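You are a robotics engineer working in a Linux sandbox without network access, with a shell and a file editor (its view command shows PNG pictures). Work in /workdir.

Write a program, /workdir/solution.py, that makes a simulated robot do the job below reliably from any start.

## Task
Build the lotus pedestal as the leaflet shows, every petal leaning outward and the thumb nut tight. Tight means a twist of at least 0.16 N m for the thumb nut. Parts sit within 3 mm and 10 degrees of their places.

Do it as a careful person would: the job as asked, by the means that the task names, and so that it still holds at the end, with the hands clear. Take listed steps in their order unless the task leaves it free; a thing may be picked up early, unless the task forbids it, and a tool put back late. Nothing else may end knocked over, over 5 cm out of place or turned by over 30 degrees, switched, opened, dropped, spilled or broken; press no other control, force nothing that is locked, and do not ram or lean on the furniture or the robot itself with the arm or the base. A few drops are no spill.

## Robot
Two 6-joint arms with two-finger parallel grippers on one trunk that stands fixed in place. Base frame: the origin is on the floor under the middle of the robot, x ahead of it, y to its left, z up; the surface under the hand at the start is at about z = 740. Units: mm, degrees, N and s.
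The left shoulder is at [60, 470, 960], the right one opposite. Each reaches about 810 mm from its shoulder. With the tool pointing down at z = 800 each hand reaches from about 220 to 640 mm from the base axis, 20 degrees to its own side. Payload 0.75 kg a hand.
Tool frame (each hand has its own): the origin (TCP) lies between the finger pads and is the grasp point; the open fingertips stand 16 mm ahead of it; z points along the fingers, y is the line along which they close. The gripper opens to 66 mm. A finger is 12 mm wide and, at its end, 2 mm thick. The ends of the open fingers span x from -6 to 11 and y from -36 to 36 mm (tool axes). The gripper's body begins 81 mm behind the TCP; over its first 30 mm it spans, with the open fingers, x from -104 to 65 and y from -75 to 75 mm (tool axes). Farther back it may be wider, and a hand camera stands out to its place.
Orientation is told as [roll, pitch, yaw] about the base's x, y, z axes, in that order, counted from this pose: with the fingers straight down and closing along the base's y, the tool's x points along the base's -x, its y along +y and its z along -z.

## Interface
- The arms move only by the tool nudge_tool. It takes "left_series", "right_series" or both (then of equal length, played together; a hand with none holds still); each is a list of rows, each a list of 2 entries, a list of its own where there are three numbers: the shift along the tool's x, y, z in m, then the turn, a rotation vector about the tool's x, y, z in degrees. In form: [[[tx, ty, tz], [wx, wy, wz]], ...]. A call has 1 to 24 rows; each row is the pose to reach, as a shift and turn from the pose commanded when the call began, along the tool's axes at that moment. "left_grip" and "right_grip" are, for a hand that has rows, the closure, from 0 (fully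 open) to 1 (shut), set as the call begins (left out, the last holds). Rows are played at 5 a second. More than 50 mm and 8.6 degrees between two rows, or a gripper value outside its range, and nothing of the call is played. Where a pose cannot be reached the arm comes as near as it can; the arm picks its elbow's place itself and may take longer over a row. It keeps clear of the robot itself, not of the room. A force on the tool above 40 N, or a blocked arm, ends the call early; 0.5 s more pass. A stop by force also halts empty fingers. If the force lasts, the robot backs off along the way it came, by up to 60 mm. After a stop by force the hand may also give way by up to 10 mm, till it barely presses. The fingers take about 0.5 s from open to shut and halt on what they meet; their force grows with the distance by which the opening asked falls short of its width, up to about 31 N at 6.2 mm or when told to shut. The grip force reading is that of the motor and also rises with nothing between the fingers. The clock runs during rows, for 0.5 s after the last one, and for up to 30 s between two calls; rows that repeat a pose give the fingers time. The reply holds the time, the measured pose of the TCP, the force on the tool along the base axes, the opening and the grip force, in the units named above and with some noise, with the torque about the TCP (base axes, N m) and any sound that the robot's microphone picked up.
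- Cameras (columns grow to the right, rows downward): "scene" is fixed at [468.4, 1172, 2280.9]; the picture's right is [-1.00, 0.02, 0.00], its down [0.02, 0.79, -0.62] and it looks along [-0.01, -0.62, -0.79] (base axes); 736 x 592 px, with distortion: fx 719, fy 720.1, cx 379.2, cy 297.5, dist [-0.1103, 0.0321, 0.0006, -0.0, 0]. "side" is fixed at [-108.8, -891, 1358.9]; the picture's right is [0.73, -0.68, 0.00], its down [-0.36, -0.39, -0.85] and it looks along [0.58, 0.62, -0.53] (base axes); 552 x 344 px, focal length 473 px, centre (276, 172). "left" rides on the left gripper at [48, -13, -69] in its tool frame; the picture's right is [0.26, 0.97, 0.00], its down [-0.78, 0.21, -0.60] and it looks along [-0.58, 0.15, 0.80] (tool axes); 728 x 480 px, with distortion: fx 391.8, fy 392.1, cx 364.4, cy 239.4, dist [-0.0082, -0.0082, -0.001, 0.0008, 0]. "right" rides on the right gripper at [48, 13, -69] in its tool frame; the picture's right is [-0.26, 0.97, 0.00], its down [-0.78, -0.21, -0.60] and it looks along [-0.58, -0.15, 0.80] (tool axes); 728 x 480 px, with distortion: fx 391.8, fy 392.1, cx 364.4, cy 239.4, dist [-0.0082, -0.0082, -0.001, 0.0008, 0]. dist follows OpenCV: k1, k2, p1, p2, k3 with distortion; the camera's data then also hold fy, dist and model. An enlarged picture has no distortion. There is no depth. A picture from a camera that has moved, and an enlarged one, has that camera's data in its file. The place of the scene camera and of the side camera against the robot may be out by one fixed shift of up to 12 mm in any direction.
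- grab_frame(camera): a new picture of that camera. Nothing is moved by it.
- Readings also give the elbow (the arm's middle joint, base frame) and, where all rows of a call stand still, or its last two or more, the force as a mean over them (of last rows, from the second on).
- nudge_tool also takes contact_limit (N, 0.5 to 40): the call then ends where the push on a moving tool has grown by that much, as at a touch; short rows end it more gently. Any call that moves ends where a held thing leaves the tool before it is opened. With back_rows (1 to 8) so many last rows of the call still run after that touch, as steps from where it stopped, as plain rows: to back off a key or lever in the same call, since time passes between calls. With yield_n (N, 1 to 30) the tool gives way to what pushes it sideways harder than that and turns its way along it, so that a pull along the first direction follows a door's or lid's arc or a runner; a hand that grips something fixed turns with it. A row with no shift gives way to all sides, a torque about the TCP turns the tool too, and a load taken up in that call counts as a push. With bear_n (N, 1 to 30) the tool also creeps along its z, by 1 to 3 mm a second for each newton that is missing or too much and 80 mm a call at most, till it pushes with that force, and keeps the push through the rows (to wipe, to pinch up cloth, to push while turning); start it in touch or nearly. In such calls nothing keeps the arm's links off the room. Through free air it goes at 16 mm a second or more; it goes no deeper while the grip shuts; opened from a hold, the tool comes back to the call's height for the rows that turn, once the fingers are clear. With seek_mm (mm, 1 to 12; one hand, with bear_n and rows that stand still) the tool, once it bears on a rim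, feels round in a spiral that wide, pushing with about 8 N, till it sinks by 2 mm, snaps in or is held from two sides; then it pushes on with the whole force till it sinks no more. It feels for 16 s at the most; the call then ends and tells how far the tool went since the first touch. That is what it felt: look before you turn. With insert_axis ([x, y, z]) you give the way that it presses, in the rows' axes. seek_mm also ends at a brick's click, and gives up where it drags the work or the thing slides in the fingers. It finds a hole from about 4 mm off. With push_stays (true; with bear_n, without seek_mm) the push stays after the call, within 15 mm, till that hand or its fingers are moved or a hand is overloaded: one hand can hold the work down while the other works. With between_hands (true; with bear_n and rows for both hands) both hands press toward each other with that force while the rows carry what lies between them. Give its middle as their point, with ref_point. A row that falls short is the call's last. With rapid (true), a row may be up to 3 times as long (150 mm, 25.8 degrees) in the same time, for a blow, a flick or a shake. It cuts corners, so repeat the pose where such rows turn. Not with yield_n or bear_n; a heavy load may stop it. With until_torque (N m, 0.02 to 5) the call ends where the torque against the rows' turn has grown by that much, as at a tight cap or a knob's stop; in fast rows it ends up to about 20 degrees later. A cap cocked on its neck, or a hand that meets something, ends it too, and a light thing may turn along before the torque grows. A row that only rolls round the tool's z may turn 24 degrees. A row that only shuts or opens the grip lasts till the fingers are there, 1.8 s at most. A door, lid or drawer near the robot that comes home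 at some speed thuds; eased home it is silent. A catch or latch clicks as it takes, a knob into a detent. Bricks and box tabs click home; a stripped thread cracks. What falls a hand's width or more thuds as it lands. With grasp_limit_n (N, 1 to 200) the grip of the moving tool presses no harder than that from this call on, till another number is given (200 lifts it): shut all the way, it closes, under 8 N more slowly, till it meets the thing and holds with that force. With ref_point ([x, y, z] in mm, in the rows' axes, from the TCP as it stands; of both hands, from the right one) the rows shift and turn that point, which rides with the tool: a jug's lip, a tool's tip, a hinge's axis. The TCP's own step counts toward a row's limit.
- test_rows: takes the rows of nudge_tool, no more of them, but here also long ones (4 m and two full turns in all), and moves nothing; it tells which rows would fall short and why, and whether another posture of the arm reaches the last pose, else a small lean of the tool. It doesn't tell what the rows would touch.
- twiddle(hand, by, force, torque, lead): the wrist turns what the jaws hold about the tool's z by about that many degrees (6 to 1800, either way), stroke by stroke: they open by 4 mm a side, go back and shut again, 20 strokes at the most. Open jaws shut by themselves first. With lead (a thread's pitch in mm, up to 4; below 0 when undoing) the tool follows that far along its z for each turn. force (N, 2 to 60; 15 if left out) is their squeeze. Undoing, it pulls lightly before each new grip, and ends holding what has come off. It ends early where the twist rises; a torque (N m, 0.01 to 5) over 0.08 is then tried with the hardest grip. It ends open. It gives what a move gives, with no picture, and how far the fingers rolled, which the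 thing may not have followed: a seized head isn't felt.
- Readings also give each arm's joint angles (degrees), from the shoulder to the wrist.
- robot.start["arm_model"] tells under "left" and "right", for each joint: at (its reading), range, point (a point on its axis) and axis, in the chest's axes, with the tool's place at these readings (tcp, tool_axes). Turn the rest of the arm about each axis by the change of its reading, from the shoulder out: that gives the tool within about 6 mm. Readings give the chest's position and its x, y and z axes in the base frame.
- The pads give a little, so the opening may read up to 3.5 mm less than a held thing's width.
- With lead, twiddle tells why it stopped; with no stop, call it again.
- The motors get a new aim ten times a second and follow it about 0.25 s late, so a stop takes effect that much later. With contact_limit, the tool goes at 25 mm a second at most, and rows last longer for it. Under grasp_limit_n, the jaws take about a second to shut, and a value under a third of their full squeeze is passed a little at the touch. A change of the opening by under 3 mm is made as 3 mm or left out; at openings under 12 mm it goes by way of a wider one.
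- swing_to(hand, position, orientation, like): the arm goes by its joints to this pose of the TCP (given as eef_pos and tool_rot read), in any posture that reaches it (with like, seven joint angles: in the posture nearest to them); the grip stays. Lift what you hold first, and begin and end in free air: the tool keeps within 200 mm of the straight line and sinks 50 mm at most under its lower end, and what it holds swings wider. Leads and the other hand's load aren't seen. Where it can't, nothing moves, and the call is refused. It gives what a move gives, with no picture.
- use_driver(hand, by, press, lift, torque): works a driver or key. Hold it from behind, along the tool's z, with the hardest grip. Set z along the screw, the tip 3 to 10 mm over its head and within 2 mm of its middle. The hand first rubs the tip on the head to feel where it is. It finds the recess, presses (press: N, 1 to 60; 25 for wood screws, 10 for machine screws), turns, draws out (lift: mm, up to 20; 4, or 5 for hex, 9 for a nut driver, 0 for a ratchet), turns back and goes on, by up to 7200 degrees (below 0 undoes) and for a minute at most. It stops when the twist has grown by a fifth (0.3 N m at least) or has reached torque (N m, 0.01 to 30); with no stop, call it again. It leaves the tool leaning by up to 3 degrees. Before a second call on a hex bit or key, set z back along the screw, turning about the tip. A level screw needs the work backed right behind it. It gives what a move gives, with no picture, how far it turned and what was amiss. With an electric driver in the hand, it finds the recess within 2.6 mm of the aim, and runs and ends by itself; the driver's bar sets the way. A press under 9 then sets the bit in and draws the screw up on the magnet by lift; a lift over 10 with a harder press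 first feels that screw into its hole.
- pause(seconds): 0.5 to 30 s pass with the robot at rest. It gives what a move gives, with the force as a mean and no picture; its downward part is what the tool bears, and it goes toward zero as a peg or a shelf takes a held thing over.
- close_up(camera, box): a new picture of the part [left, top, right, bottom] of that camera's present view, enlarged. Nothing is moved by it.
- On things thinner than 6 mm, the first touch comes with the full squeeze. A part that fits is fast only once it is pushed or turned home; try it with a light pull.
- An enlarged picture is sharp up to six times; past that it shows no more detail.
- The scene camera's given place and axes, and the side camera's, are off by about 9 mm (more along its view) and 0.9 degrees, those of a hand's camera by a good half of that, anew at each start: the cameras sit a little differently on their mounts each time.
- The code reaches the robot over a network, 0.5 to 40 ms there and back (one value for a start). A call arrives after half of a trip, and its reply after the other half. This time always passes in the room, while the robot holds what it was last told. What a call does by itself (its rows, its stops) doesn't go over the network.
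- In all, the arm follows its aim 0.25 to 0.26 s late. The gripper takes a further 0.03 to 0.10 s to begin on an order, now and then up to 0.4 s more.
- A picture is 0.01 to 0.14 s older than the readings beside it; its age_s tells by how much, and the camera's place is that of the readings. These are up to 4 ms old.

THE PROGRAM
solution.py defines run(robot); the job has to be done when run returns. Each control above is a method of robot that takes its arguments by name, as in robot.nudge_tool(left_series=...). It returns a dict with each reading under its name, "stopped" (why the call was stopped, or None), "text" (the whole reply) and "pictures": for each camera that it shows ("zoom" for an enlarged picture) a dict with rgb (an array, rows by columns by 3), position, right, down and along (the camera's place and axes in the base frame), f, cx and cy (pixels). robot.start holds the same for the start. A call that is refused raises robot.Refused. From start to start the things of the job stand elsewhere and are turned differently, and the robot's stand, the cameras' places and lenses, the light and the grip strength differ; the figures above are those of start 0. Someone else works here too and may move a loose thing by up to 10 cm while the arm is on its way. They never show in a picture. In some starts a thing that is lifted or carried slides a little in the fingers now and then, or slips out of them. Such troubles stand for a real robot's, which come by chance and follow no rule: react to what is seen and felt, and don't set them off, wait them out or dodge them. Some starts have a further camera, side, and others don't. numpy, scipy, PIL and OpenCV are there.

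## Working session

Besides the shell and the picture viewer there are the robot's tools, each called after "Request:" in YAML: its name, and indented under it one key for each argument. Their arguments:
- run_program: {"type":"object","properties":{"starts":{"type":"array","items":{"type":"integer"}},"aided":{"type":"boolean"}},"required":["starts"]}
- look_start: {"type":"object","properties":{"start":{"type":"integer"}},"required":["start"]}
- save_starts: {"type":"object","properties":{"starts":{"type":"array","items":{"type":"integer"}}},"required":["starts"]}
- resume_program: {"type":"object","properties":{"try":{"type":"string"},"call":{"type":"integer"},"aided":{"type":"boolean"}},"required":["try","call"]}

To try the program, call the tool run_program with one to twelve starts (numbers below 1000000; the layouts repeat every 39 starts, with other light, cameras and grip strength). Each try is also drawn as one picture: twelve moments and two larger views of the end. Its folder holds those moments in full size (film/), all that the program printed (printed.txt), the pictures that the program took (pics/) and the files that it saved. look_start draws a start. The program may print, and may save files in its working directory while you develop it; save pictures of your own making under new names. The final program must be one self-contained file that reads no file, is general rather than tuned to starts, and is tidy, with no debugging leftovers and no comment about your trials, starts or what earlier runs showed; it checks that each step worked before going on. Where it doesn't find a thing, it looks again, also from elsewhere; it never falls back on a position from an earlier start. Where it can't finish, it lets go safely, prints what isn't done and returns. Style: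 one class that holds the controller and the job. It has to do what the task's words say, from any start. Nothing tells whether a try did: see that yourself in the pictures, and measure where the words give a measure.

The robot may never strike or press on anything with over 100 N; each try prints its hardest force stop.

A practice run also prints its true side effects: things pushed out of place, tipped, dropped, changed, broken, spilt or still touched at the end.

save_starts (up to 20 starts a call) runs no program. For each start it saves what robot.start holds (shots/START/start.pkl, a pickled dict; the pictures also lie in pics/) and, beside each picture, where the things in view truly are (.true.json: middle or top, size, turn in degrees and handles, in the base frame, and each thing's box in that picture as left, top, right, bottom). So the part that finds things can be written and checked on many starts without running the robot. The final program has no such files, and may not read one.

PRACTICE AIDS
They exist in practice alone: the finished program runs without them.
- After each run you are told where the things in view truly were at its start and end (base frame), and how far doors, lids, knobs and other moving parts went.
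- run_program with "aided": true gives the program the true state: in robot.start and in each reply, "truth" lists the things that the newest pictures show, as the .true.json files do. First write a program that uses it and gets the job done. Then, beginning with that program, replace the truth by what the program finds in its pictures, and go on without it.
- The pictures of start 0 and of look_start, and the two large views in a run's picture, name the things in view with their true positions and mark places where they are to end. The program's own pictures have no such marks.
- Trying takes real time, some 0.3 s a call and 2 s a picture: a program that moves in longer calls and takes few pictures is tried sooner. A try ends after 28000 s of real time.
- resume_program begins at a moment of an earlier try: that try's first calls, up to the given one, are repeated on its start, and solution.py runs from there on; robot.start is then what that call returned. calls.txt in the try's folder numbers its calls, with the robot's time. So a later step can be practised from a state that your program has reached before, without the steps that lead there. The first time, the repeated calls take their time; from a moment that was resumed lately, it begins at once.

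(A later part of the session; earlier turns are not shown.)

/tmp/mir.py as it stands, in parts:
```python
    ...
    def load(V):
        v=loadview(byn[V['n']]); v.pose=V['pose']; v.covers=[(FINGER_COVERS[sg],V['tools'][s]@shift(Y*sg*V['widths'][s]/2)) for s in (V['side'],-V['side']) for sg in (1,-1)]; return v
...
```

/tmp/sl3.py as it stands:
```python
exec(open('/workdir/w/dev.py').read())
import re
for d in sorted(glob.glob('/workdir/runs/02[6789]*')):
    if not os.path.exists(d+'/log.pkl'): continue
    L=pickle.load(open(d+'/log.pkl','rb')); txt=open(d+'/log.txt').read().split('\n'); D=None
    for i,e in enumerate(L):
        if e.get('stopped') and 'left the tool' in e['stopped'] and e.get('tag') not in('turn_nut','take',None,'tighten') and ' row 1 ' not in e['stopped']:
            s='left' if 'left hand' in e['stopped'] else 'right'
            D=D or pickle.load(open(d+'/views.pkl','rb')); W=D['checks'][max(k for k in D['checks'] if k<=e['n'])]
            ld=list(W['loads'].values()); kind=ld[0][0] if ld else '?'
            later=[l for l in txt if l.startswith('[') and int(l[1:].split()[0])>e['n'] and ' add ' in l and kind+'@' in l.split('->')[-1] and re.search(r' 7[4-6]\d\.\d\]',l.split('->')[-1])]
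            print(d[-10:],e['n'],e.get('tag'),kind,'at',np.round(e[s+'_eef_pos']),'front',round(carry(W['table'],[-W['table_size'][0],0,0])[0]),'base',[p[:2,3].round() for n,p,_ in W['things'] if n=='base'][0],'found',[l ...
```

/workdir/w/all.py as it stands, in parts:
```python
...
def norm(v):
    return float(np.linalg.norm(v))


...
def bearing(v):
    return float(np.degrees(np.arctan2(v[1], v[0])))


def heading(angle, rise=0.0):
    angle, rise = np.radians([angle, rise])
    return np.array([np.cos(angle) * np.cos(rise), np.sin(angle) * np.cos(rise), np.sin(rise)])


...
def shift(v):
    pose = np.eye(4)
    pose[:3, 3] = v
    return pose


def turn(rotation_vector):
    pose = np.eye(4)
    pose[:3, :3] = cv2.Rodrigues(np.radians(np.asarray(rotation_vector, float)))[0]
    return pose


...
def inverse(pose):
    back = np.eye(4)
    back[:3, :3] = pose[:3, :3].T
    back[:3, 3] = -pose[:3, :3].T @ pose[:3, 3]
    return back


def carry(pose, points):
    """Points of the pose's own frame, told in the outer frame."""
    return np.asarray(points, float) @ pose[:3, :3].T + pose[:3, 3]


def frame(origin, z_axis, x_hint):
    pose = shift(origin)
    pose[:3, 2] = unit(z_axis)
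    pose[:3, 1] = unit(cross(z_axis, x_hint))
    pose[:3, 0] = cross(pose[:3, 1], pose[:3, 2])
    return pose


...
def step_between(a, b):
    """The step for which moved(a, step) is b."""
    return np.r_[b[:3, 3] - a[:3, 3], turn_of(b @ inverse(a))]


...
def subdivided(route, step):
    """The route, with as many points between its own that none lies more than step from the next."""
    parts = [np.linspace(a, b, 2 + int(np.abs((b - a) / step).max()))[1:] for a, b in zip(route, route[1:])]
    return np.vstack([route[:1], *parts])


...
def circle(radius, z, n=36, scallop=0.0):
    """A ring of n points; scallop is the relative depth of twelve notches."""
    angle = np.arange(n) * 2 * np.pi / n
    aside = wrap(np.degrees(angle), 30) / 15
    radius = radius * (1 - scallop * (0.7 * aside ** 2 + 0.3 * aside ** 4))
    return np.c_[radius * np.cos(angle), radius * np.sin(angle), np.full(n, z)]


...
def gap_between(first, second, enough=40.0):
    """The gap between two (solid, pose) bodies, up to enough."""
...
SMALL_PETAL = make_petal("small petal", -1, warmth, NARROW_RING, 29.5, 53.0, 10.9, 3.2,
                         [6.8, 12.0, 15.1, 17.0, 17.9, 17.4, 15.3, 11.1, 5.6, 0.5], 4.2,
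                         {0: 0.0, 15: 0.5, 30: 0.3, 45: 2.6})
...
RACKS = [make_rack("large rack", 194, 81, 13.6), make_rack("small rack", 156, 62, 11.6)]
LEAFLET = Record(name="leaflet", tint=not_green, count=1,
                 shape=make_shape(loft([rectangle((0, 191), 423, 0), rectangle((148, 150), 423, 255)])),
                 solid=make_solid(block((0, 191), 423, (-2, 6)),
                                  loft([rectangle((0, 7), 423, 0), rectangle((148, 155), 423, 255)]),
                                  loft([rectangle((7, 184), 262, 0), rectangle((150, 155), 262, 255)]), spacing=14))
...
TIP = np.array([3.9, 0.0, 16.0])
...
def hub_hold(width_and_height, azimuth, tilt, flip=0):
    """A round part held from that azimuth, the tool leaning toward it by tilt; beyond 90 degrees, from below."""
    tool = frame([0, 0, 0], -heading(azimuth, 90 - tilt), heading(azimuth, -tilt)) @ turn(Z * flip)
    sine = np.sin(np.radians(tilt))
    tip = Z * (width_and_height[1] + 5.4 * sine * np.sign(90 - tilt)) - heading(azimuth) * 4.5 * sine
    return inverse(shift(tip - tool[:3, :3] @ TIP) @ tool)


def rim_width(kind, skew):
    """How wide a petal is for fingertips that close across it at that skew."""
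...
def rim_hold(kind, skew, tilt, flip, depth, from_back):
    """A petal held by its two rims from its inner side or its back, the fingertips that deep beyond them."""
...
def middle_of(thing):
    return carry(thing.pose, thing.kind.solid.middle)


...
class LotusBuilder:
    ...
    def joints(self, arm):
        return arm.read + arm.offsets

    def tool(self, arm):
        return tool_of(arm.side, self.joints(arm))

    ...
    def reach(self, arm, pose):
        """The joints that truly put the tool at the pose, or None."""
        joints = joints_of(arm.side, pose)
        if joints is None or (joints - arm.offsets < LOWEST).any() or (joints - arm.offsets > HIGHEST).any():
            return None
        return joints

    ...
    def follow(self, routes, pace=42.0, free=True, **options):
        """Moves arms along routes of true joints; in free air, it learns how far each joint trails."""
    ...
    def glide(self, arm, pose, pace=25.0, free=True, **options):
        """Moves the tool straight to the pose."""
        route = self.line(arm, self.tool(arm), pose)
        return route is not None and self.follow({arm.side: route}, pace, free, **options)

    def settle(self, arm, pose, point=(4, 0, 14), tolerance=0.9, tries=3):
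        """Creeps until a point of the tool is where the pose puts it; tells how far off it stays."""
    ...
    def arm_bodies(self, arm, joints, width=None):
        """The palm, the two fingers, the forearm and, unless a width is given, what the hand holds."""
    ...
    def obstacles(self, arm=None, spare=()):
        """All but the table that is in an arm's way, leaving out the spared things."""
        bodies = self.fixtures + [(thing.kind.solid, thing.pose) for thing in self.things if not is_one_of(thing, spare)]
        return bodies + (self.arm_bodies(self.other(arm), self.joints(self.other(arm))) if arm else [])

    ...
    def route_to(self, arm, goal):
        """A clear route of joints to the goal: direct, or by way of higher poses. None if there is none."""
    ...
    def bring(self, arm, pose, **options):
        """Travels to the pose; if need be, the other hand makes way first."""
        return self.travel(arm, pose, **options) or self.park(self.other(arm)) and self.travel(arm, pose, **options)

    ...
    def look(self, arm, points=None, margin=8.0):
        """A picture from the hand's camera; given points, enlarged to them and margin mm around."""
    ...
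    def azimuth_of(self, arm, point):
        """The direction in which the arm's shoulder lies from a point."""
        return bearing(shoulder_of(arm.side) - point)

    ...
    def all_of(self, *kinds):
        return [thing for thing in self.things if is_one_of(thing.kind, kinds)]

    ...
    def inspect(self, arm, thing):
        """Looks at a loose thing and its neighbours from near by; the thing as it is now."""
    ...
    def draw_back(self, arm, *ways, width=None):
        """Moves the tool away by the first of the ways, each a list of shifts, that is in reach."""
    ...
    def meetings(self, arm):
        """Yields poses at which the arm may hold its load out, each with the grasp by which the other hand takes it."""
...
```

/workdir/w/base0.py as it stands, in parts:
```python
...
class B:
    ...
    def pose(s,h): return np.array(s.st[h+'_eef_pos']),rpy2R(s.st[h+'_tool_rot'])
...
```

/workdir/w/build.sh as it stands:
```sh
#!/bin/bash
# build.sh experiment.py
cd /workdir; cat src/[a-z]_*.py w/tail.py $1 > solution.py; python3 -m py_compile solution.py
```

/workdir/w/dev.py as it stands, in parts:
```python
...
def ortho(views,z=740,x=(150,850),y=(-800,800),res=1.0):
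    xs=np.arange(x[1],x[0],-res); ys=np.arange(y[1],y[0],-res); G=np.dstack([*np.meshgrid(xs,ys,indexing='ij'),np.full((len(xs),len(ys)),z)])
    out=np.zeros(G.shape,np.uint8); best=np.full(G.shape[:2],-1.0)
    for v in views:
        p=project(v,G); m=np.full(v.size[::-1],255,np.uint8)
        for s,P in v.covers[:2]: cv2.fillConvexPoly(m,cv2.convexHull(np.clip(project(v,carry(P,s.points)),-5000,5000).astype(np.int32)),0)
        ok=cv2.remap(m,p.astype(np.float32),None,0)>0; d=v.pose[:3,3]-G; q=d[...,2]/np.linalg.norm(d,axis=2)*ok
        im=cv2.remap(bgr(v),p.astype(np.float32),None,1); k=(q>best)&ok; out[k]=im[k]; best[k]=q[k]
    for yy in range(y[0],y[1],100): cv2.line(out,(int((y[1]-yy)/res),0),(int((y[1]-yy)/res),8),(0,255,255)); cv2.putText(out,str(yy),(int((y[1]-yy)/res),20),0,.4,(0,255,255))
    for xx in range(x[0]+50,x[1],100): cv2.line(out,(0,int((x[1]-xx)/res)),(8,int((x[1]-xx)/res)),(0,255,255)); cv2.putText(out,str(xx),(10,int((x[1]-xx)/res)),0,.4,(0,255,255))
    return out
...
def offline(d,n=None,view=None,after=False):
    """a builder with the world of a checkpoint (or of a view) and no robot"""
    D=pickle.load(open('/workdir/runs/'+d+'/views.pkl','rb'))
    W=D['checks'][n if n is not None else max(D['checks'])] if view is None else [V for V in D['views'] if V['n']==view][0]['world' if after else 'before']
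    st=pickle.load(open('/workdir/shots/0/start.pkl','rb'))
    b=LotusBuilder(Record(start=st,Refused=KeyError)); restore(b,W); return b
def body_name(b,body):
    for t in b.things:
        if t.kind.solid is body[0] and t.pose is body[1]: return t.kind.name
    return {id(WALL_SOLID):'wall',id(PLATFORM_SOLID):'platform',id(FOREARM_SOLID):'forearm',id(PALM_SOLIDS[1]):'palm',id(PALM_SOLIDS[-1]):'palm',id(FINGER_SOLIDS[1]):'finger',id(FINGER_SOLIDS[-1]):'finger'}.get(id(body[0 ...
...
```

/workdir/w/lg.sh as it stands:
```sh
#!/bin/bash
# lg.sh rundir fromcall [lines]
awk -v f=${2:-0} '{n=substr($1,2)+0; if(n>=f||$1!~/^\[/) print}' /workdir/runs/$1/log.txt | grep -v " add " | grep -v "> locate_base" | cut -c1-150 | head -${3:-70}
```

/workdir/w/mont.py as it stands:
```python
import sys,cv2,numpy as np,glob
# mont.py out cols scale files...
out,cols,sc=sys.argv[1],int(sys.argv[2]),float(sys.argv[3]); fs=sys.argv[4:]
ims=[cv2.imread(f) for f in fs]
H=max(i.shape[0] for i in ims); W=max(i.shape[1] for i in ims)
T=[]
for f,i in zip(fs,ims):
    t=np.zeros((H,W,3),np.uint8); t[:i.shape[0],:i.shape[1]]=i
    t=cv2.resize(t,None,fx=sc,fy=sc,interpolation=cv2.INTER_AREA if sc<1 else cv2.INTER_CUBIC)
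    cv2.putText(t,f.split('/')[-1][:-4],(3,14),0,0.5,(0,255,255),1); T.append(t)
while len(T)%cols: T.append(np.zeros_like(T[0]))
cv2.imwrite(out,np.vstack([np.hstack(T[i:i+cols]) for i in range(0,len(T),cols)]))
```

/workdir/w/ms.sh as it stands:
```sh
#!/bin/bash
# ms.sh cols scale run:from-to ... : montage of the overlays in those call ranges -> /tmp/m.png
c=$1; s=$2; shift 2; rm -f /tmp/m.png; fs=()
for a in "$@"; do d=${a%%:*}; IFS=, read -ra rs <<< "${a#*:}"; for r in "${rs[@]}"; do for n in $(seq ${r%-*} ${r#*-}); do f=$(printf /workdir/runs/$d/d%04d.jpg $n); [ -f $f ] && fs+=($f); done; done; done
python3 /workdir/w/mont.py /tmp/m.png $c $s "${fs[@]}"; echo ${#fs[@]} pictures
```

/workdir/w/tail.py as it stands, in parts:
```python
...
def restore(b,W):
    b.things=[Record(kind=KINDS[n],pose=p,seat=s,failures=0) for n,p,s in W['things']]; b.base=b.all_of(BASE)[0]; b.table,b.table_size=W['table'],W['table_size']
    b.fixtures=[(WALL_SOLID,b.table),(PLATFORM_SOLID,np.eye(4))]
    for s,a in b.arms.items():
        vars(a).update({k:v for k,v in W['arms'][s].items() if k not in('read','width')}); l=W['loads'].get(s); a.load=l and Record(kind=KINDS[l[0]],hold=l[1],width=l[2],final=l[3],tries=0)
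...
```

```bash
cd /workdir && sed -i "s/02\[6789\]/02[789]/" /tmp/sl3.py && python3 /tmp/sl3.py
```

```text
27_start12 592 lay_down small petal at [ 478. -470.  824.] front 255 base [349. -16.] found ['[470.7 -515.3 746.5]', '[491.2 554.2 752.2]']
27_start12 673 hand_over small petal at [352. 165. 934.] front 255 base [348. -17.] found []
27_start16 268 hand_over large petal at [390. 161. 987.] front 301 base [387.  21.] found ['[543.3 377.9 748.2]', '[468.9 261.7 756.2]']
27_start16 288 hand_over large petal at [394. 171. 972.] front 301 base [387.  21.] found ['[543.3 377.9 748.2]', '[468.9 261.7 756.2]']
027_start7 651 hand_over small petal at [ 343. -203.  941.] front 244 base [360. -12.] found ['[382.1 -205.0 747.7]', '[370.8 -243.4 751.5]']
027_start7 669 hand_over small petal at [ 340. -192.  948.] front 244 base [360. -12.] found ['[382.1 -205.0 747.7]', '[370.8 -243.4 751.5]']
027_start7 690 hand_over small petal at [ 340. -204.  939.] front 244 base [360. -12.] found ['[382.1 -205.0 747.7]', '[370.8 -243.4 751.5]']
027_start9 709 lay_down small petal at [ 462. -330.  757.] front 299 base [402. -49.] found ['[481.9 -322.0 747.7]', '[452.6 -334.5 746.6]']
28_start10 622 hand_over small petal at [ 440. -173. 1008.] front 301 base [389. -70.] found ['[503.7 -119.2 746.6]', '[557.7 269.3 755.3]']
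28_start25 1040 lay_down small petal at [ 417. -350. 1103.] front 251 base [ 338. -118.] found ['[560.7 -325.1 757.1]', '[542.7 -239.0 754.8]']
028_start7 155 put_on_post wide petal ring at [ 428. -274.  934.] front 246 base [361.  -9.] found []
29_start10 479 hand_over large petal at [ 464. -247.  828.] front 301 base [404. -56.] found ['[434.4 -220.3 747.6]']
29_start10 894 hand_over small petal at [ 375. -178. 1227.] front 301 base [405. -57.] found ['[310.5 -302.8 747.2]']
29_start17 232 hand_over large petal at [ 450.  152. 1008.] front 342 base [427.  30.] found ['[632.2 330.5 757.6]', '[752.5 442.3 747.7]']
29_start17 254 hand_over large petal at [585. 447. 896.] front 342 base [427.  30.] found ['[752.5 442.3 747.7]', '[748.8 518.6 747.7]']
29_start19 194 hand_over large petal at [461. 131. 980.] front 298 base [394. -50.] found ['[427.3 44.7 747.0]', '[454.7 275.5 749.1]']
29_start25 736 hand_over small petal at [ 484. -268.  935.] front 253 base [377. -30.] found ['[701.4 -327.7 746.1]', '[704.1 -391.2 745.3]']
29_start29 761 hand_over small petal at [ 443. -224.  971.] front 307 base [404. -64.] found ['[512.9 -186.7 760.6]', '[547.1 -205.5 745.9]']
```

```bash
cd /workdir && grep -l "restore" w/*.py; cat w/r1.py 2>/dev/null | head -20; bash w/lg.sh 029_start19 186 16; sed -n 188,197p runs/029_start19/calls.txt | cut -c1-140; python3 -c "
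import pickle; D=pickle.load(open('runs/029_start19/views.pkl','rb')); print([k for k in D['checks'] if k<260])"
```

```text
w/dev.py
w/tail.py
w/x4.py
w/x5.py
[188 317s]   settle left -> 0.49
[189 318s]   touch_down left -> 0.00
[189 318s]   settle left -> 0.48
[190 320s]   grip left -> 53.50
[191 320s]   grip left -> 53.10
[193 322s]   measure_load left -> 0.85 [1.3 -0.2 0.7 0.1 -0.2 0.4]
[193 322s] > hand_over left
[193 322s]  meeting left -> ([431.2 90.8 1000.0 95.7 126.9 -21.1],{width=6.43 style=(0,180) cost=0.00 opening=24.43})
[194 328s]  STOPPED nudge_tool stopped in row 18 (left hand): the held thing left the tool; the commanded pose is now the measured one
[194 328s]  SOUND heard: thud
[195 328s]  anchor right -> None
[197 332s]  anchor left -> None
[198 333s]  !! hand_over RuntimeError('the large petal slipped')
[199 334s] > fetch left large petal@[371.0 429.7 748.1]
[199 334s]  > inspect left large petal@[371.0 429.7 748.1]
[201 337s]   track_racks -> False
188 316.9 s nudge_tool
189 318.0 s nudge_tool
190 319.5 s nudge_tool
191 320.2 s nudge_tool
192 321.7 s nudge_tool
193 321.7 s close_up
194 327.5 s nudge_tool
195 328.3 s swing_to
196 330.8 s nudge_tool
197 331.5 s swing_to
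[73, 82, 97, 109, 122, 131, 146, 155, 183, 193, 199, 210, 222, 242]
```

```bash
cd /workdir && cat > w/x11.py <<'E'
def experiment(b):
    D=pickle.load(open('/workdir/runs/029_start19/views.pkl','rb')); restore(b,D['checks'][193]); arm=b.arms[1]
    offer,_=next(b.meetings(arm)); start=b.joints(arm); route=b.route_to(arm,b.reach(arm,offer))
    dense=subdivided(np.array([start,*route]),1.0); n=len(dense)
    for k in range(1,10):
        ok=b.follow({1:list(dense[(k-1)*n//9:k*n//9])},36.0)
        print(k,ok,round(b.clock,1),b.tool(arm)[:3,3].round(),arm.width,SPY.last['left_grip_force'],'down in tool',(-b.tool(arm)[2,:3]).round(2))
        b.look(arm,carry(b.tool(arm),circle(45,10,8)))
        if not arm.load or not ok: break
E
bash w/build.sh w/x11.py
```

```text
(no output)
```

Request:
resume_program:
  try: "029_start19"
  call: 193
  aided: true

```text
start 19: the program ran to its end; ended at 334 s after 15 calls; force stops 0; side effects: none; picture: runs/030_start19/film.png
truly, at the start (base frame, mm): pedestal base middle [450.0, 60.0, 844.0], turned -60.0 degrees; petal skirt middle [450.0, 235.0, 755.0], turned -90.0 degrees; ribbed bead middle [516.0, 384.0, 751.0], turned -109.0 degrees; flower plate middle [485.0, -111.0, 748.0], turned -89.0 degrees; wide petal ring middle [478.0, -225.0, 754.0], turned -86.0 degrees; narrow petal ring middle [477.0, 631.0, 753.0], turned 8.0 degrees; stamen collar middle [384.0, -231.0, 746.0], turned 109.0 degrees; seed pod middle [447.0, -433.0, 757.0], turned -8.0 degrees; large petal middle [348.0, 435.0, 746.0], turned 166.0 degrees; large petal middle [394.0, 575.0, 746.0], turned 40.0 degrees; large petal middle [391.0, 337.0, 746.0], turned -20.0 degrees; large petal middle [696.0, 538.0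, 746.0], turned 129.0 degrees; large petal middle [685.0, 411.0, 764.0], turned -140.0 degrees; large petal middle [670.0, 332.0, 781.0], turned -176.0 degrees; small petal middle [471.0, -371.0, 746.0], turned -42.0 degrees; small petal middle [645.0, -190.0, 756.0], turned -107.0 degrees
truly, at the end (base frame, mm): pedestal base middle [394.0, -52.0, 844.0], turned -60.0 degrees; petal skirt middle [394.0, -53.0, 781.0], turned -115.0 degrees; ribbed bead middle [394.0, -53.0, 807.0], turned 69.0 degrees; flower plate middle [394.0, -53.0, 826.0], turned -120.0 degrees; wide petal ring middle [394.0, -52.0, 849.0], turned -180.0 degrees; narrow petal ring middle [477.0, 631.0, 753.0], turned 8.0 degrees; stamen collar middle [384.0, -231.0, 746.0], turned 109.0 degrees; seed pod middle [447.0, -433.0, 757.0], turned -8.0 degrees; large petal middle [348.0, 435.0, 746.0], turned 166.0 degrees; large petal middle [494.0, 33.0, 747.0], turned -103.0 degrees; large petal middle [391.0, 337.0, 746.0], turned -20.0 degrees; large petal middle [696.0, 538.0, 746.0], turned 129.0 degrees; large petal middle [685.0, 411.0, 764.0], turned -140.0 degrees; large petal middle [670.0, 332.0, 781.0], turned -176.0 degrees; small petal middle [471.0, -371.0, 746.0], turned -42.0 degrees; small petal middle [645.0, -190.0, 756.0], turned -107.0 degrees
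1 True 324.5 [427. 548. 820.] 53.1 16.4 down in tool [0.03 0.02 1.  ]
2 True 325.9 [459. 503. 836.] 53.1 15.8 down in tool [0.07 0.05 1.  ]
3 True 327.4 [484. 453. 856.] 53.1 16.3 down in tool [0.11 0.07 0.99]
4 True 328.8 [499. 396. 877.] 53.1 16.2 down in tool [0.16 0.08 0.98]
5 True 330.2 [506. 336. 899.] 53.1 16.1 down in tool [0.21 0.09 0.97]
6 True 331.7 [504. 273. 923.] 53.1 15.8 down in tool [0.26 0.09 0.96]
7 False 333.9 [491. 208. 948.] 27.7 0.0 down in tool [0.32 0.07 0.95]
built 4 calls 14 sim 333.9 real 35 cpu 2
```

```bash
cd /workdir && rm -f /tmp/m.png; bash w/ms.sh 4 0.5 030_start19:1-20; sed -i 's/    offer,_=next/    b.grip(arm,0,200); offer,_=next/' w/x11.py; bash w/build.sh w/x11.py
```

```text
7 pictures
```

View /tmp/m.png

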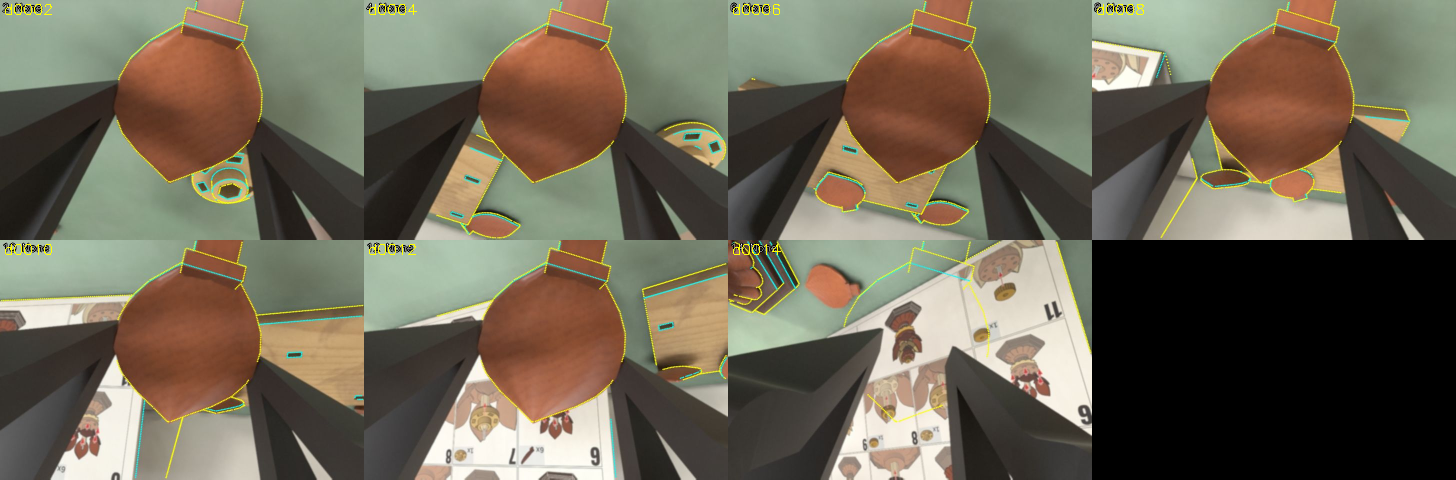

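Request:
resume_program:
  try: "029_start19"
  call: 193
  aided: true

```text
start 19: the program ran to its end; ended at 337 s after 20 calls; force stops 0; side effects: lotus large is still touched; picture: runs/031_start19/film.png
truly, at the start (base frame, mm): pedestal base middle [450.0, 60.0, 844.0], turned -60.0 degrees; petal skirt middle [450.0, 235.0, 755.0], turned -90.0 degrees; ribbed bead middle [516.0, 384.0, 751.0], turned -109.0 degrees; flower plate middle [485.0, -111.0, 748.0], turned -89.0 degrees; wide petal ring middle [478.0, -225.0, 754.0], turned -86.0 degrees; narrow petal ring middle [477.0, 631.0, 753.0], turned 8.0 degrees; stamen collar middle [384.0, -231.0, 746.0], turned 109.0 degrees; seed pod middle [447.0, -433.0, 757.0], turned -8.0 degrees; large petal middle [348.0, 435.0, 746.0], turned 166.0 degrees; large petal middle [394.0, 575.0, 746.0], turned 40.0 degrees; large petal middle [391.0, 337.0, 746.0], turned -20.0 degrees; large petal middle [696.0, 538.0, 746.0], turned 129.0 degrees; large petal middle [685.0, 411.0, 764.0], turned -140.0 degrees; large petal middle [670.0, 332.0, 781.0], turned -176.0 degrees; small petal middle [471.0, -371.0, 746.0], turned -42.0 degrees; small petal middle [645.0, -190.0, 756.0], turned -107.0 degrees
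truly, at the end (base frame, mm): pedestal base middle [394.0, -52.0, 844.0], turned -60.0 degrees; petal skirt middle [394.0, -53.0, 781.0], turned -115.0 degrees; flower plate middle [394.0, -53.0, 826.0], turned -120.0 degrees; wide petal ring middle [394.0, -52.0, 849.0], turned -180.0 degrees; narrow petal ring middle [477.0, 631.0, 753.0], turned 8.0 degrees; stamen collar middle [384.0, -231.0, 746.0], turned 109.0 degrees; seed pod middle [447.0, -433.0, 757.0], turned -8.0 degrees; large petal middle [348.0, 435.0, 746.0], turned 166.0 degrees; large petal middle [433.0, 91.0, 988.0], turned -75.0 degrees; large petal middle [391.0, 337.0, 746.0], turned -20.0 degrees; large petal middle [696.0, 538.0, 746.0], turned 129.0 degrees; large petal middle [685.0, 411.0, 764.0], turned -140.0 degrees; large petal middle [670.0, 332.0, 781.0], turned -176.0 degrees; small petal middle [471.0, -371.0, 746.0], turned -42.0 degrees; small petal middle [645.0, -190.0, 756.0], turned -107.0 degrees; small petal middle [523.0, -437.0, 746.0], turned 175.0 degrees
1 True 325.9 [428. 549. 819.] 52.7 31.9 down in tool [0.03 0.02 1.  ]
2 True 327.3 [459. 504. 837.] 52.7 32.0 down in tool [0.07 0.05 1.  ]
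3 True 328.7 [483. 452. 856.] 52.7 31.6 down in tool [0.11 0.07 0.99]
4 True 330.1 [498. 395. 878.] 52.7 32.1 down in tool [0.16 0.08 0.98]
5 True 331.4 [507. 336. 899.] 52.7 32.0 down in tool [0.2  0.09 0.97]
6 True 332.8 [504. 271. 923.] 52.7 32.3 down in tool [0.26 0.09 0.96]
7 True 334.2 [490. 209. 948.] 52.5 31.2 down in tool [0.32 0.07 0.95]
8 True 335.6 [466. 149. 971.] 52.5 31.6 down in tool [0.37 0.04 0.93]
9 True 337.0 [ 432.   91. 1000.] 52.5 31.5 down in tool [0.42 0.   0.91]
built 4 calls 19 sim 337.0 real 44 cpu 2
```

```bash
cd /workdir && rm -f /tmp/m.png; bash w/ms.sh 3 0.5 031_start19:13-19; sed -i 's/b.grip(arm,0,200)/b.grip(arm,0,18)/' w/x11.py; bash w/build.sh w/x11.py
```

```text
4 pictures
```

View /tmp/m.png

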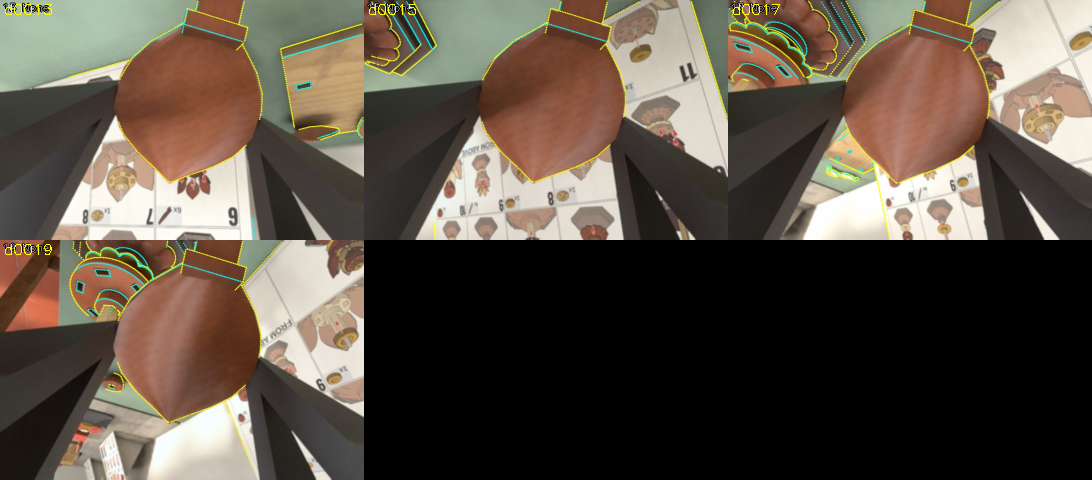

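Request:
resume_program:
  try: "029_start19"
  call: 193
  aided: true

```text
start 19: the program ran to its end; ended at 336 s after 20 calls; force stops 0; side effects: lotus large is still touched; picture: runs/032_start19/film.png
truly, at the start (base frame, mm): pedestal base middle [450.0, 60.0, 844.0], turned -60.0 degrees; petal skirt middle [450.0, 235.0, 755.0], turned -90.0 degrees; ribbed bead middle [516.0, 384.0, 751.0], turned -109.0 degrees; flower plate middle [485.0, -111.0, 748.0], turned -89.0 degrees; wide petal ring middle [478.0, -225.0, 754.0], turned -86.0 degrees; narrow petal ring middle [477.0, 631.0, 753.0], turned 8.0 degrees; stamen collar middle [384.0, -231.0, 746.0], turned 109.0 degrees; seed pod middle [447.0, -433.0, 757.0], turned -8.0 degrees; large petal middle [348.0, 435.0, 746.0], turned 166.0 degrees; large petal middle [394.0, 575.0, 746.0], turned 40.0 degrees; large petal middle [391.0, 337.0, 746.0], turned -20.0 degrees; large petal middle [696.0, 538.0, 746.0], turned 129.0 degrees; large petal middle [685.0, 411.0, 764.0], turned -140.0 degrees; large petal middle [670.0, 332.0, 781.0], turned -176.0 degrees; small petal middle [471.0, -371.0, 746.0], turned -42.0 degrees; small petal middle [645.0, -190.0, 756.0], turned -107.0 degrees
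truly, at the end (base frame, mm): pedestal base middle [394.0, -52.0, 844.0], turned -60.0 degrees; petal skirt middle [394.0, -53.0, 781.0], turned -115.0 degrees; flower plate middle [394.0, -53.0, 826.0], turned -120.0 degrees; wide petal ring middle [394.0, -52.0, 849.0], turned -180.0 degrees; narrow petal ring middle [477.0, 631.0, 753.0], turned 8.0 degrees; stamen collar middle [384.0, -231.0, 746.0], turned 109.0 degrees; seed pod middle [447.0, -433.0, 757.0], turned -8.0 degrees; large petal middle [348.0, 435.0, 746.0], turned 166.0 degrees; large petal middle [432.0, 92.0, 987.0], turned -75.0 degrees; large petal middle [391.0, 337.0, 746.0], turned -20.0 degrees; large petal middle [696.0, 538.0, 746.0], turned 129.0 degrees; large petal middle [685.0, 411.0, 764.0], turned -140.0 degrees; large petal middle [670.0, 332.0, 781.0], turned -176.0 degrees; small petal middle [471.0, -371.0, 746.0], turned -42.0 degrees; small petal middle [645.0, -190.0, 756.0], turned -107.0 degrees; small petal middle [523.0, -437.0, 746.0], turned 175.0 degrees
1 True 325.1 [428. 549. 819.] 53.1 16.1 down in tool [0.03 0.02 1.  ]
2 True 326.5 [459. 505. 837.] 53.1 16.1 down in tool [0.07 0.04 1.  ]
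3 True 327.9 [483. 453. 856.] 53.1 16.3 down in tool [0.11 0.07 0.99]
4 True 329.3 [499. 396. 878.] 53.1 16.2 down in tool [0.16 0.09 0.98]
5 True 330.7 [507. 336. 899.] 53.1 16.3 down in tool [0.21 0.09 0.97]
6 True 332.1 [504. 272. 922.] 53.1 16.4 down in tool [0.26 0.08 0.96]
7 True 333.5 [490. 209. 949.] 53.1 15.9 down in tool [0.32 0.07 0.95]
8 True 335.0 [466. 148. 973.] 53.1 16.3 down in tool [0.37 0.04 0.93]
9 True 336.5 [431.  92. 999.] 53.1 16.2 down in tool [0.42 0.   0.91]
built 4 calls 19 sim 336.5 real 46 cpu 2
```

```bash
cd /workdir && cat > w/x12.py <<'E'
def experiment(b):
    D=pickle.load(open('/workdir/runs/029_start19/views.pkl','rb')); restore(b,D['checks'][193]); arm=b.arms[-1]
    thing=min(b.all_of(SMALL_PETAL),key=lambda t:norm(middle_of(t)-[471,-371,746]))
    thing=b.inspect(arm,thing)
    for tilt,roll,way,depth in ((0,0,[-35,0,0],3),(0,0,[0,35,0],3),(40,0,[0,-35,0],3),(40,0,[35,0,0],5),(40,0,[-35,0,0],5),(30,90,[35,0,0],2)):
        k=thing.kind; c=carry(thing.pose@k.blade,[0.35*(k.keel-1.2)-1.2,0,0]); p0=thing.pose.copy()
        hold=hub_hold((0,0),b.azimuth_of(arm,c),tilt,roll)
        first=shift(c)@inverse(hold)
        if not b.bring(arm,first@shift(-Z*40),width=0): print('no way'); continue
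        b.glide(arm,shift(Z*8)@first); b.settle(arm,shift(Z*8)@first,tolerance=1.2,tries=2); f0=SPY.last['right_ft_force']
        b.glide(arm,shift(-Z*depth)@first,6,free=False); f1=SPY.last['right_ft_force']; e1=(b.tool(arm)-first)[:3,3]
        b.glide(arm,shift(np.array(way)-Z*depth)@first,8,free=False); f2=SPY.last['right_ft_force']; e2=(b.tool(arm)-first)[:3,3]
        b.look(arm)
        b.draw_back(arm,[Z*10,Z*40])
        thing.pose=shift(np.array(way)*0.7)@thing.pose; thing=b.inspect(arm,thing)
        print(tilt,roll,way,depth,'F',f0,f1,f2,'err',e1.round(1),e2.round(1),'moved',(carry(thing.pose@k.blade,[0,0,0])-carry(p0@k.blade,[0,0,0])).round(1),round(step_between(p0,thing.pose)[5]))
E
bash w/build.sh w/x12.py
```

```text
(no output)
```

Request:
resume_program:
  try: "029_start19"
  call: 193
  aided: true

```text
start 19: the program ran to its end; ended at 358 s after 27 calls; force stops 0; side effects: lotus large is still touched; picture: runs/033_start19/film.png
truly, at the start (base frame, mm): pedestal base middle [450.0, 60.0, 844.0], turned -60.0 degrees; petal skirt middle [450.0, 235.0, 755.0], turned -90.0 degrees; ribbed bead middle [516.0, 384.0, 751.0], turned -109.0 degrees; flower plate middle [485.0, -111.0, 748.0], turned -89.0 degrees; wide petal ring middle [478.0, -225.0, 754.0], turned -86.0 degrees; narrow petal ring middle [477.0, 631.0, 753.0], turned 8.0 degrees; stamen collar middle [384.0, -231.0, 746.0], turned 109.0 degrees; seed pod middle [447.0, -433.0, 757.0], turned -8.0 degrees; large petal middle [348.0, 435.0, 746.0], turned 166.0 degrees; large petal middle [394.0, 575.0, 746.0], turned 40.0 degrees; large petal middle [391.0, 337.0, 746.0], turned -20.0 degrees; large petal middle [696.0, 538.0, 746.0],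 turned 129.0 degrees; large petal middle [685.0, 411.0, 764.0], turned -140.0 degrees; large petal middle [670.0, 332.0, 781.0], turned -176.0 degrees; small petal middle [471.0, -371.0, 746.0], turned -42.0 degrees; small petal middle [645.0, -190.0, 756.0], turned -107.0 degrees
truly, at the end (base frame, mm): pedestal base middle [394.0, -52.0, 844.0], turned -60.0 degrees; petal skirt middle [394.0, -53.0, 781.0], turned -115.0 degrees; flower plate middle [394.0, -53.0, 826.0], turned -120.0 degrees; wide petal ring middle [394.0, -52.0, 849.0], turned -180.0 degrees; narrow petal ring middle [477.0, 631.0, 753.0], turned 8.0 degrees; stamen collar middle [384.0, -231.0, 746.0], turned 109.0 degrees; seed pod middle [447.0, -433.0, 757.0], turned -8.0 degrees; large petal middle [348.0, 435.0, 746.0], turned 166.0 degrees; large petal middle [396.0, 399.0, 1010.0], turned -14.0 degrees; large petal middle [391.0, 337.0, 746.0], turned -20.0 degrees; large petal middle [696.0, 538.0, 746.0], turned 129.0 degrees; large petal middle [685.0, 411.0, 764.0], turned -140.0 degrees; large petal middle [670.0, 332.0, 781.0], turned -176.0 degrees; small petal middle [463.0, -365.0, 746.0], turned -40.0 degrees; small petal middle [645.0, -190.0, 756.0], turned -107.0 degrees; small petal middle [523.0, -437.0, 746.0], turned 175.0 degrees
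0 0 [-35, 0, 0] 3 F [0.9, -0.1, 1.3] [-0.4, -0.2, 15.3] [4.6, 1.3, -2.7] err [ 0.7 -0.5  1.2] [-34.6  -0.3  -1. ] moved [-5.   1.8 -0.3] 0
0 0 [0, 35, 0] 3 F [-4.5, -0.9, 1.9] [-3.9, -0.2, 7.5] [-5.2, -1.4, 1.8] err [2.8 0.8 1.6] [-0.8 34.  -3.1] moved [-3.   4.1  0.2] 2
no way
no way
no way
no way
built 4 calls 26 sim 357.8 real 75 cpu 6
```

```bash
cd /workdir && cat src/e_arm.py; cat > /tmp/co.py <<'E'
exec(open('/workdir/w/dev.py').read())
from collections import Counter
b=offline('029_start23',view=777,after=True); arm=b.arms[-1]; a=b.arms[1]; a.read=b.reach(a,frame([400, 400 * a.side, 1020], -Z, heading(180 - 12 * a.side)))-a.offsets
t=min(b.all_of(SMALL_PETAL),key=lambda t:norm(middle_of(t)-[677,-293,746])); k=t.kind
print('petal',carry(t.pose@k.blade,[0,0,0]),'tipdir',bearing((t.pose@k.blade)[:2,2]),'wall',b.table[:3,3],bearing(b.table[:2,0]),'leaflet',b.all_of(LEAFLET)[0].pose[:3,3],bearing(b.all_of(LEAFLET)[0].pose[:2,0]),[r.pose[:3,3] for r in b.all_of(*RACKS)])
others=b.obstacles(arm,[t]); res=[]
for skew in range(-45,46,5):
  for tilt in (0,15,-15,27,-27,36,-36,43,-43,48,-48,55,-55):
    for flip in (0,180):
      for lean in (0,6,-6):
        hold=rim_hold(k,skew,tilt,flip,3.8,False); pose=t.pose@inverse(hold)@shift(TIP)@turn(X*lean)@shift(-TIP)
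        j=b.reach(arm,pose)
        if j is None: continue
        g=sorted((round(gap_between(x,o,30),1),body_name(b,x),body_name(b,o)) for x in b.arm_bodies(arm,j,rim_width(k,skew)+7) for o in others)
        res.append((g[0][0],skew,tilt,flip,lean,g[:3]))
for r in sorted(res,reverse=True)[:14]: print(r)
E
python3 /tmp/co.py | sed 's/np.float64//g; s/np.float32//g'
```

```text
# ---------------------------------------------------------------- arm kinematics
# side is 1 for the left arm and -1 for the right one; joints are the six that move.

UPPER_ARM, ELBOW_OFFSET, FOREARM, HAND = 305.9, 11.24, 300.0, 199.9
LOWEST = np.array([-100, -60, 19, -170, 10, -171.0])
HIGHEST = np.array([130, 69.4, 150, 170, 121, 171.0])


def shoulder_of(side):
    return np.array([60.0, 470.0 * side, 960.0])


def about_z(angle):
    c, s = np.cos(np.radians(angle)), np.sin(np.radians(angle))
    return np.array([[c, -s, 0], [s, c, 0], [0, 0, 1.0]])


def about_y(angle):
    c, s = np.cos(np.radians(angle)), np.sin(np.radians(angle))
    return np.array([[c, 0, s], [0, 1.0, 0], [-s, 0, c]])


def elbow_of(side, joints):
    return shoulder_of(side) + UPPER_ARM * heading(-side * joints[0], 90 - joints[1] - ELBOW_OFFSET)


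def tool_of(side, joints):
    forearm = about_z(-side * joints[0]) @ about_y(joints[1] + joints[2])
    pose = np.eye(4)
    pose[:3, :3] = forearm @ about_z(-side * joints[3]) @ about_y(joints[4]) @ about_z(-side * joints[5])
    pose[:3, 3] = elbow_of(side, joints) + FOREARM * forearm[:, 2] + HAND * pose[:3, 2]
    return pose


def joints_of(side, pose):
    """The joints for a tool pose with the wrist bent forward, or None beyond the arm's length."""
    wrist = pose[:3, 3] - HAND * pose[:3, 2] - shoulder_of(side)
    cosine = (wrist @ wrist - UPPER_ARM ** 2 - FOREARM ** 2) / (2 * UPPER_ARM * FOREARM)
    if abs(cosine) > 1:
        return None
    bend = np.arccos(cosine)
    lean = np.arctan2(norm(wrist[:2]), wrist[2]) - np.arctan2(FOREARM * np.sin(bend), UPPER_ARM + FOREARM * cosine)
    lean, bend, swing = np.degrees(lean), np.degrees(bend), bearing(wrist)
    r = (about_z(swing) @ about_y(lean + bend)).T @ pose[:3, :3]
    return np.array([-side * swing, lean - ELBOW_OFFSET, bend + ELBOW_OFFSET, -side * bearing(r[:2, 2]),
                     np.degrees(np.arccos(np.clip(r[2, 2], -1, 1))), -side * bearing([-r[2, 0], r[2, 1]])])


def stretch_left(side, wrists, lowest):
    """How much farther out low places of the wrist could lie, with the shoulder's joint at its lowest."""
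    wrists = wrists - shoulder_of(side)
    elbow = UPPER_ARM * heading(lowest + ELBOW_OFFSET)
    return FOREARM - np.hypot(np.hypot(wrists[:, 0], wrists[:, 1]) - elbow[1], wrists[:, 2] - elbow[0])


def reading_pose(position, rotation):
    roll, pitch, yaw = rotation
    return shift(position) @ turn(Z * yaw) @ turn(Y * pitch) @ turn(X * roll) @ turn(Y * 180)


def usual_lag(side, joints):
    """How far a command leads each joint at rest: after it moved up (row 0) and down (row 1).

    Friction and sag grow with the levers on which the weights of the elbow, the wrist and the tool bear on a joint.
    """
    def heights(joints):
        tool = tool_of(side, joints)
        return np.array([elbow_of(side, joints)[2], tool[2, 3] - HAND * tool[2, 2], tool[2, 3]])

    levers = (heights(joints) - [heights(joints + step) for step in np.eye(6)]) / np.radians(100)
    lag = np.array([[0.2, 0.35, 0.12, 0.17, 0.19, 0.26], [-0.14, -0.78, -0.15, -0.16, -0.27, -0.17]])
    lag[:, 1] -= np.array([[0.075, 0.034, 0.054], [0.235, 0.148, 0.131]]) @ levers[1]
    lag[1, 2] -= levers[2] @ [0, 0.21, 0.014]
    lag[:, 3:5] -= levers[3:5, 2] * [0.24, 0.115]
    return lag

petal [ 651.42 -295.24  745.53] tipdir -174.75116110796588 wall [693.85 -45.7  740.  ] -0.5 leaflet [499.38 -58.85 742.23] -0.5139573108693164 [array([553.7 , 298.94, 740.06]), array([ 560.3 , -387.79,  740.4 ])]
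(1.8, -40, 48, 180, -6, [(1.8, 'palm', 'small rack'), (2.5, 'finger', 'leaflet'), (2.9, 'finger', 'small rack')])
(1.8, -40, 43, 180, -6, [(1.8, 'finger', 'leaflet'), (4.2, 'finger', 'small rack'), (7.4, 'palm', 'wall')])
(1.6, -45, 48, 180, -6, [(1.6, 'finger', 'small rack'), (1.8, 'palm', 'small rack'), (3.4, 'finger', 'leaflet')])
(1.1, -45, 48, 180, 0, [(1.1, 'finger', 'small rack'), (1.4, 'finger', 'leaflet'), (1.7, 'palm', 'small rack')])
(0.8, -40, 36, 0, 6, [(0.8, 'finger', 'leaflet'), (2.5, 'palm', 'wall'), (7.7, 'finger', 'wall')])
(0.7, -35, 48, 180, -6, [(0.7, 'finger', 'leaflet'), (1.8, 'palm', 'small rack'), (3.7, 'finger', 'small rack')])
(0.5, -45, 43, 180, 0, [(0.5, 'finger', 'leaflet'), (5.1, 'finger', 'small rack'), (9.7, 'palm', 'leaflet')])
(0.3, -40, 36, 180, -6, [(0.3, 'palm', 'wall'), (0.8, 'finger', 'leaflet'), (6.1, 'finger', 'wall')])
(0.1, -35, 43, 180, -6, [(0.1, 'finger', 'leaflet'), (6.8, 'finger', 'small rack'), (9.6, 'palm', 'leaflet')])
(0.0, -45, 43, 180, -6, [(0.0, 'palm', 'wall'), (1.8, 'finger', 'small rack'), (2.9, 'finger', 'leaflet')])
(-0.5, -40, 48, 180, 0, [(-0.5, 'finger', 'leaflet'), (1.6, 'palm', 'small rack'), (2.2, 'finger', 'small rack')])
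(-0.6, -35, 36, 180, -6, [(-0.6, 'finger', 'leaflet'), (1.5, 'palm', 'wall'), (6.2, 'palm', 'leaflet')])
(-0.6, -35, 36, 0, 6, [(-0.6, 'finger', 'leaflet'), (8.0, 'palm', 'leaflet'), (8.8, 'finger', 'small rack')])
(-0.7, 10, 15, 0, 6, [(-0.7, 'palm', 'wall'), (-0.3, 'finger', 'leaflet'), (1.3, 'forearm', 'leaflet')])
```

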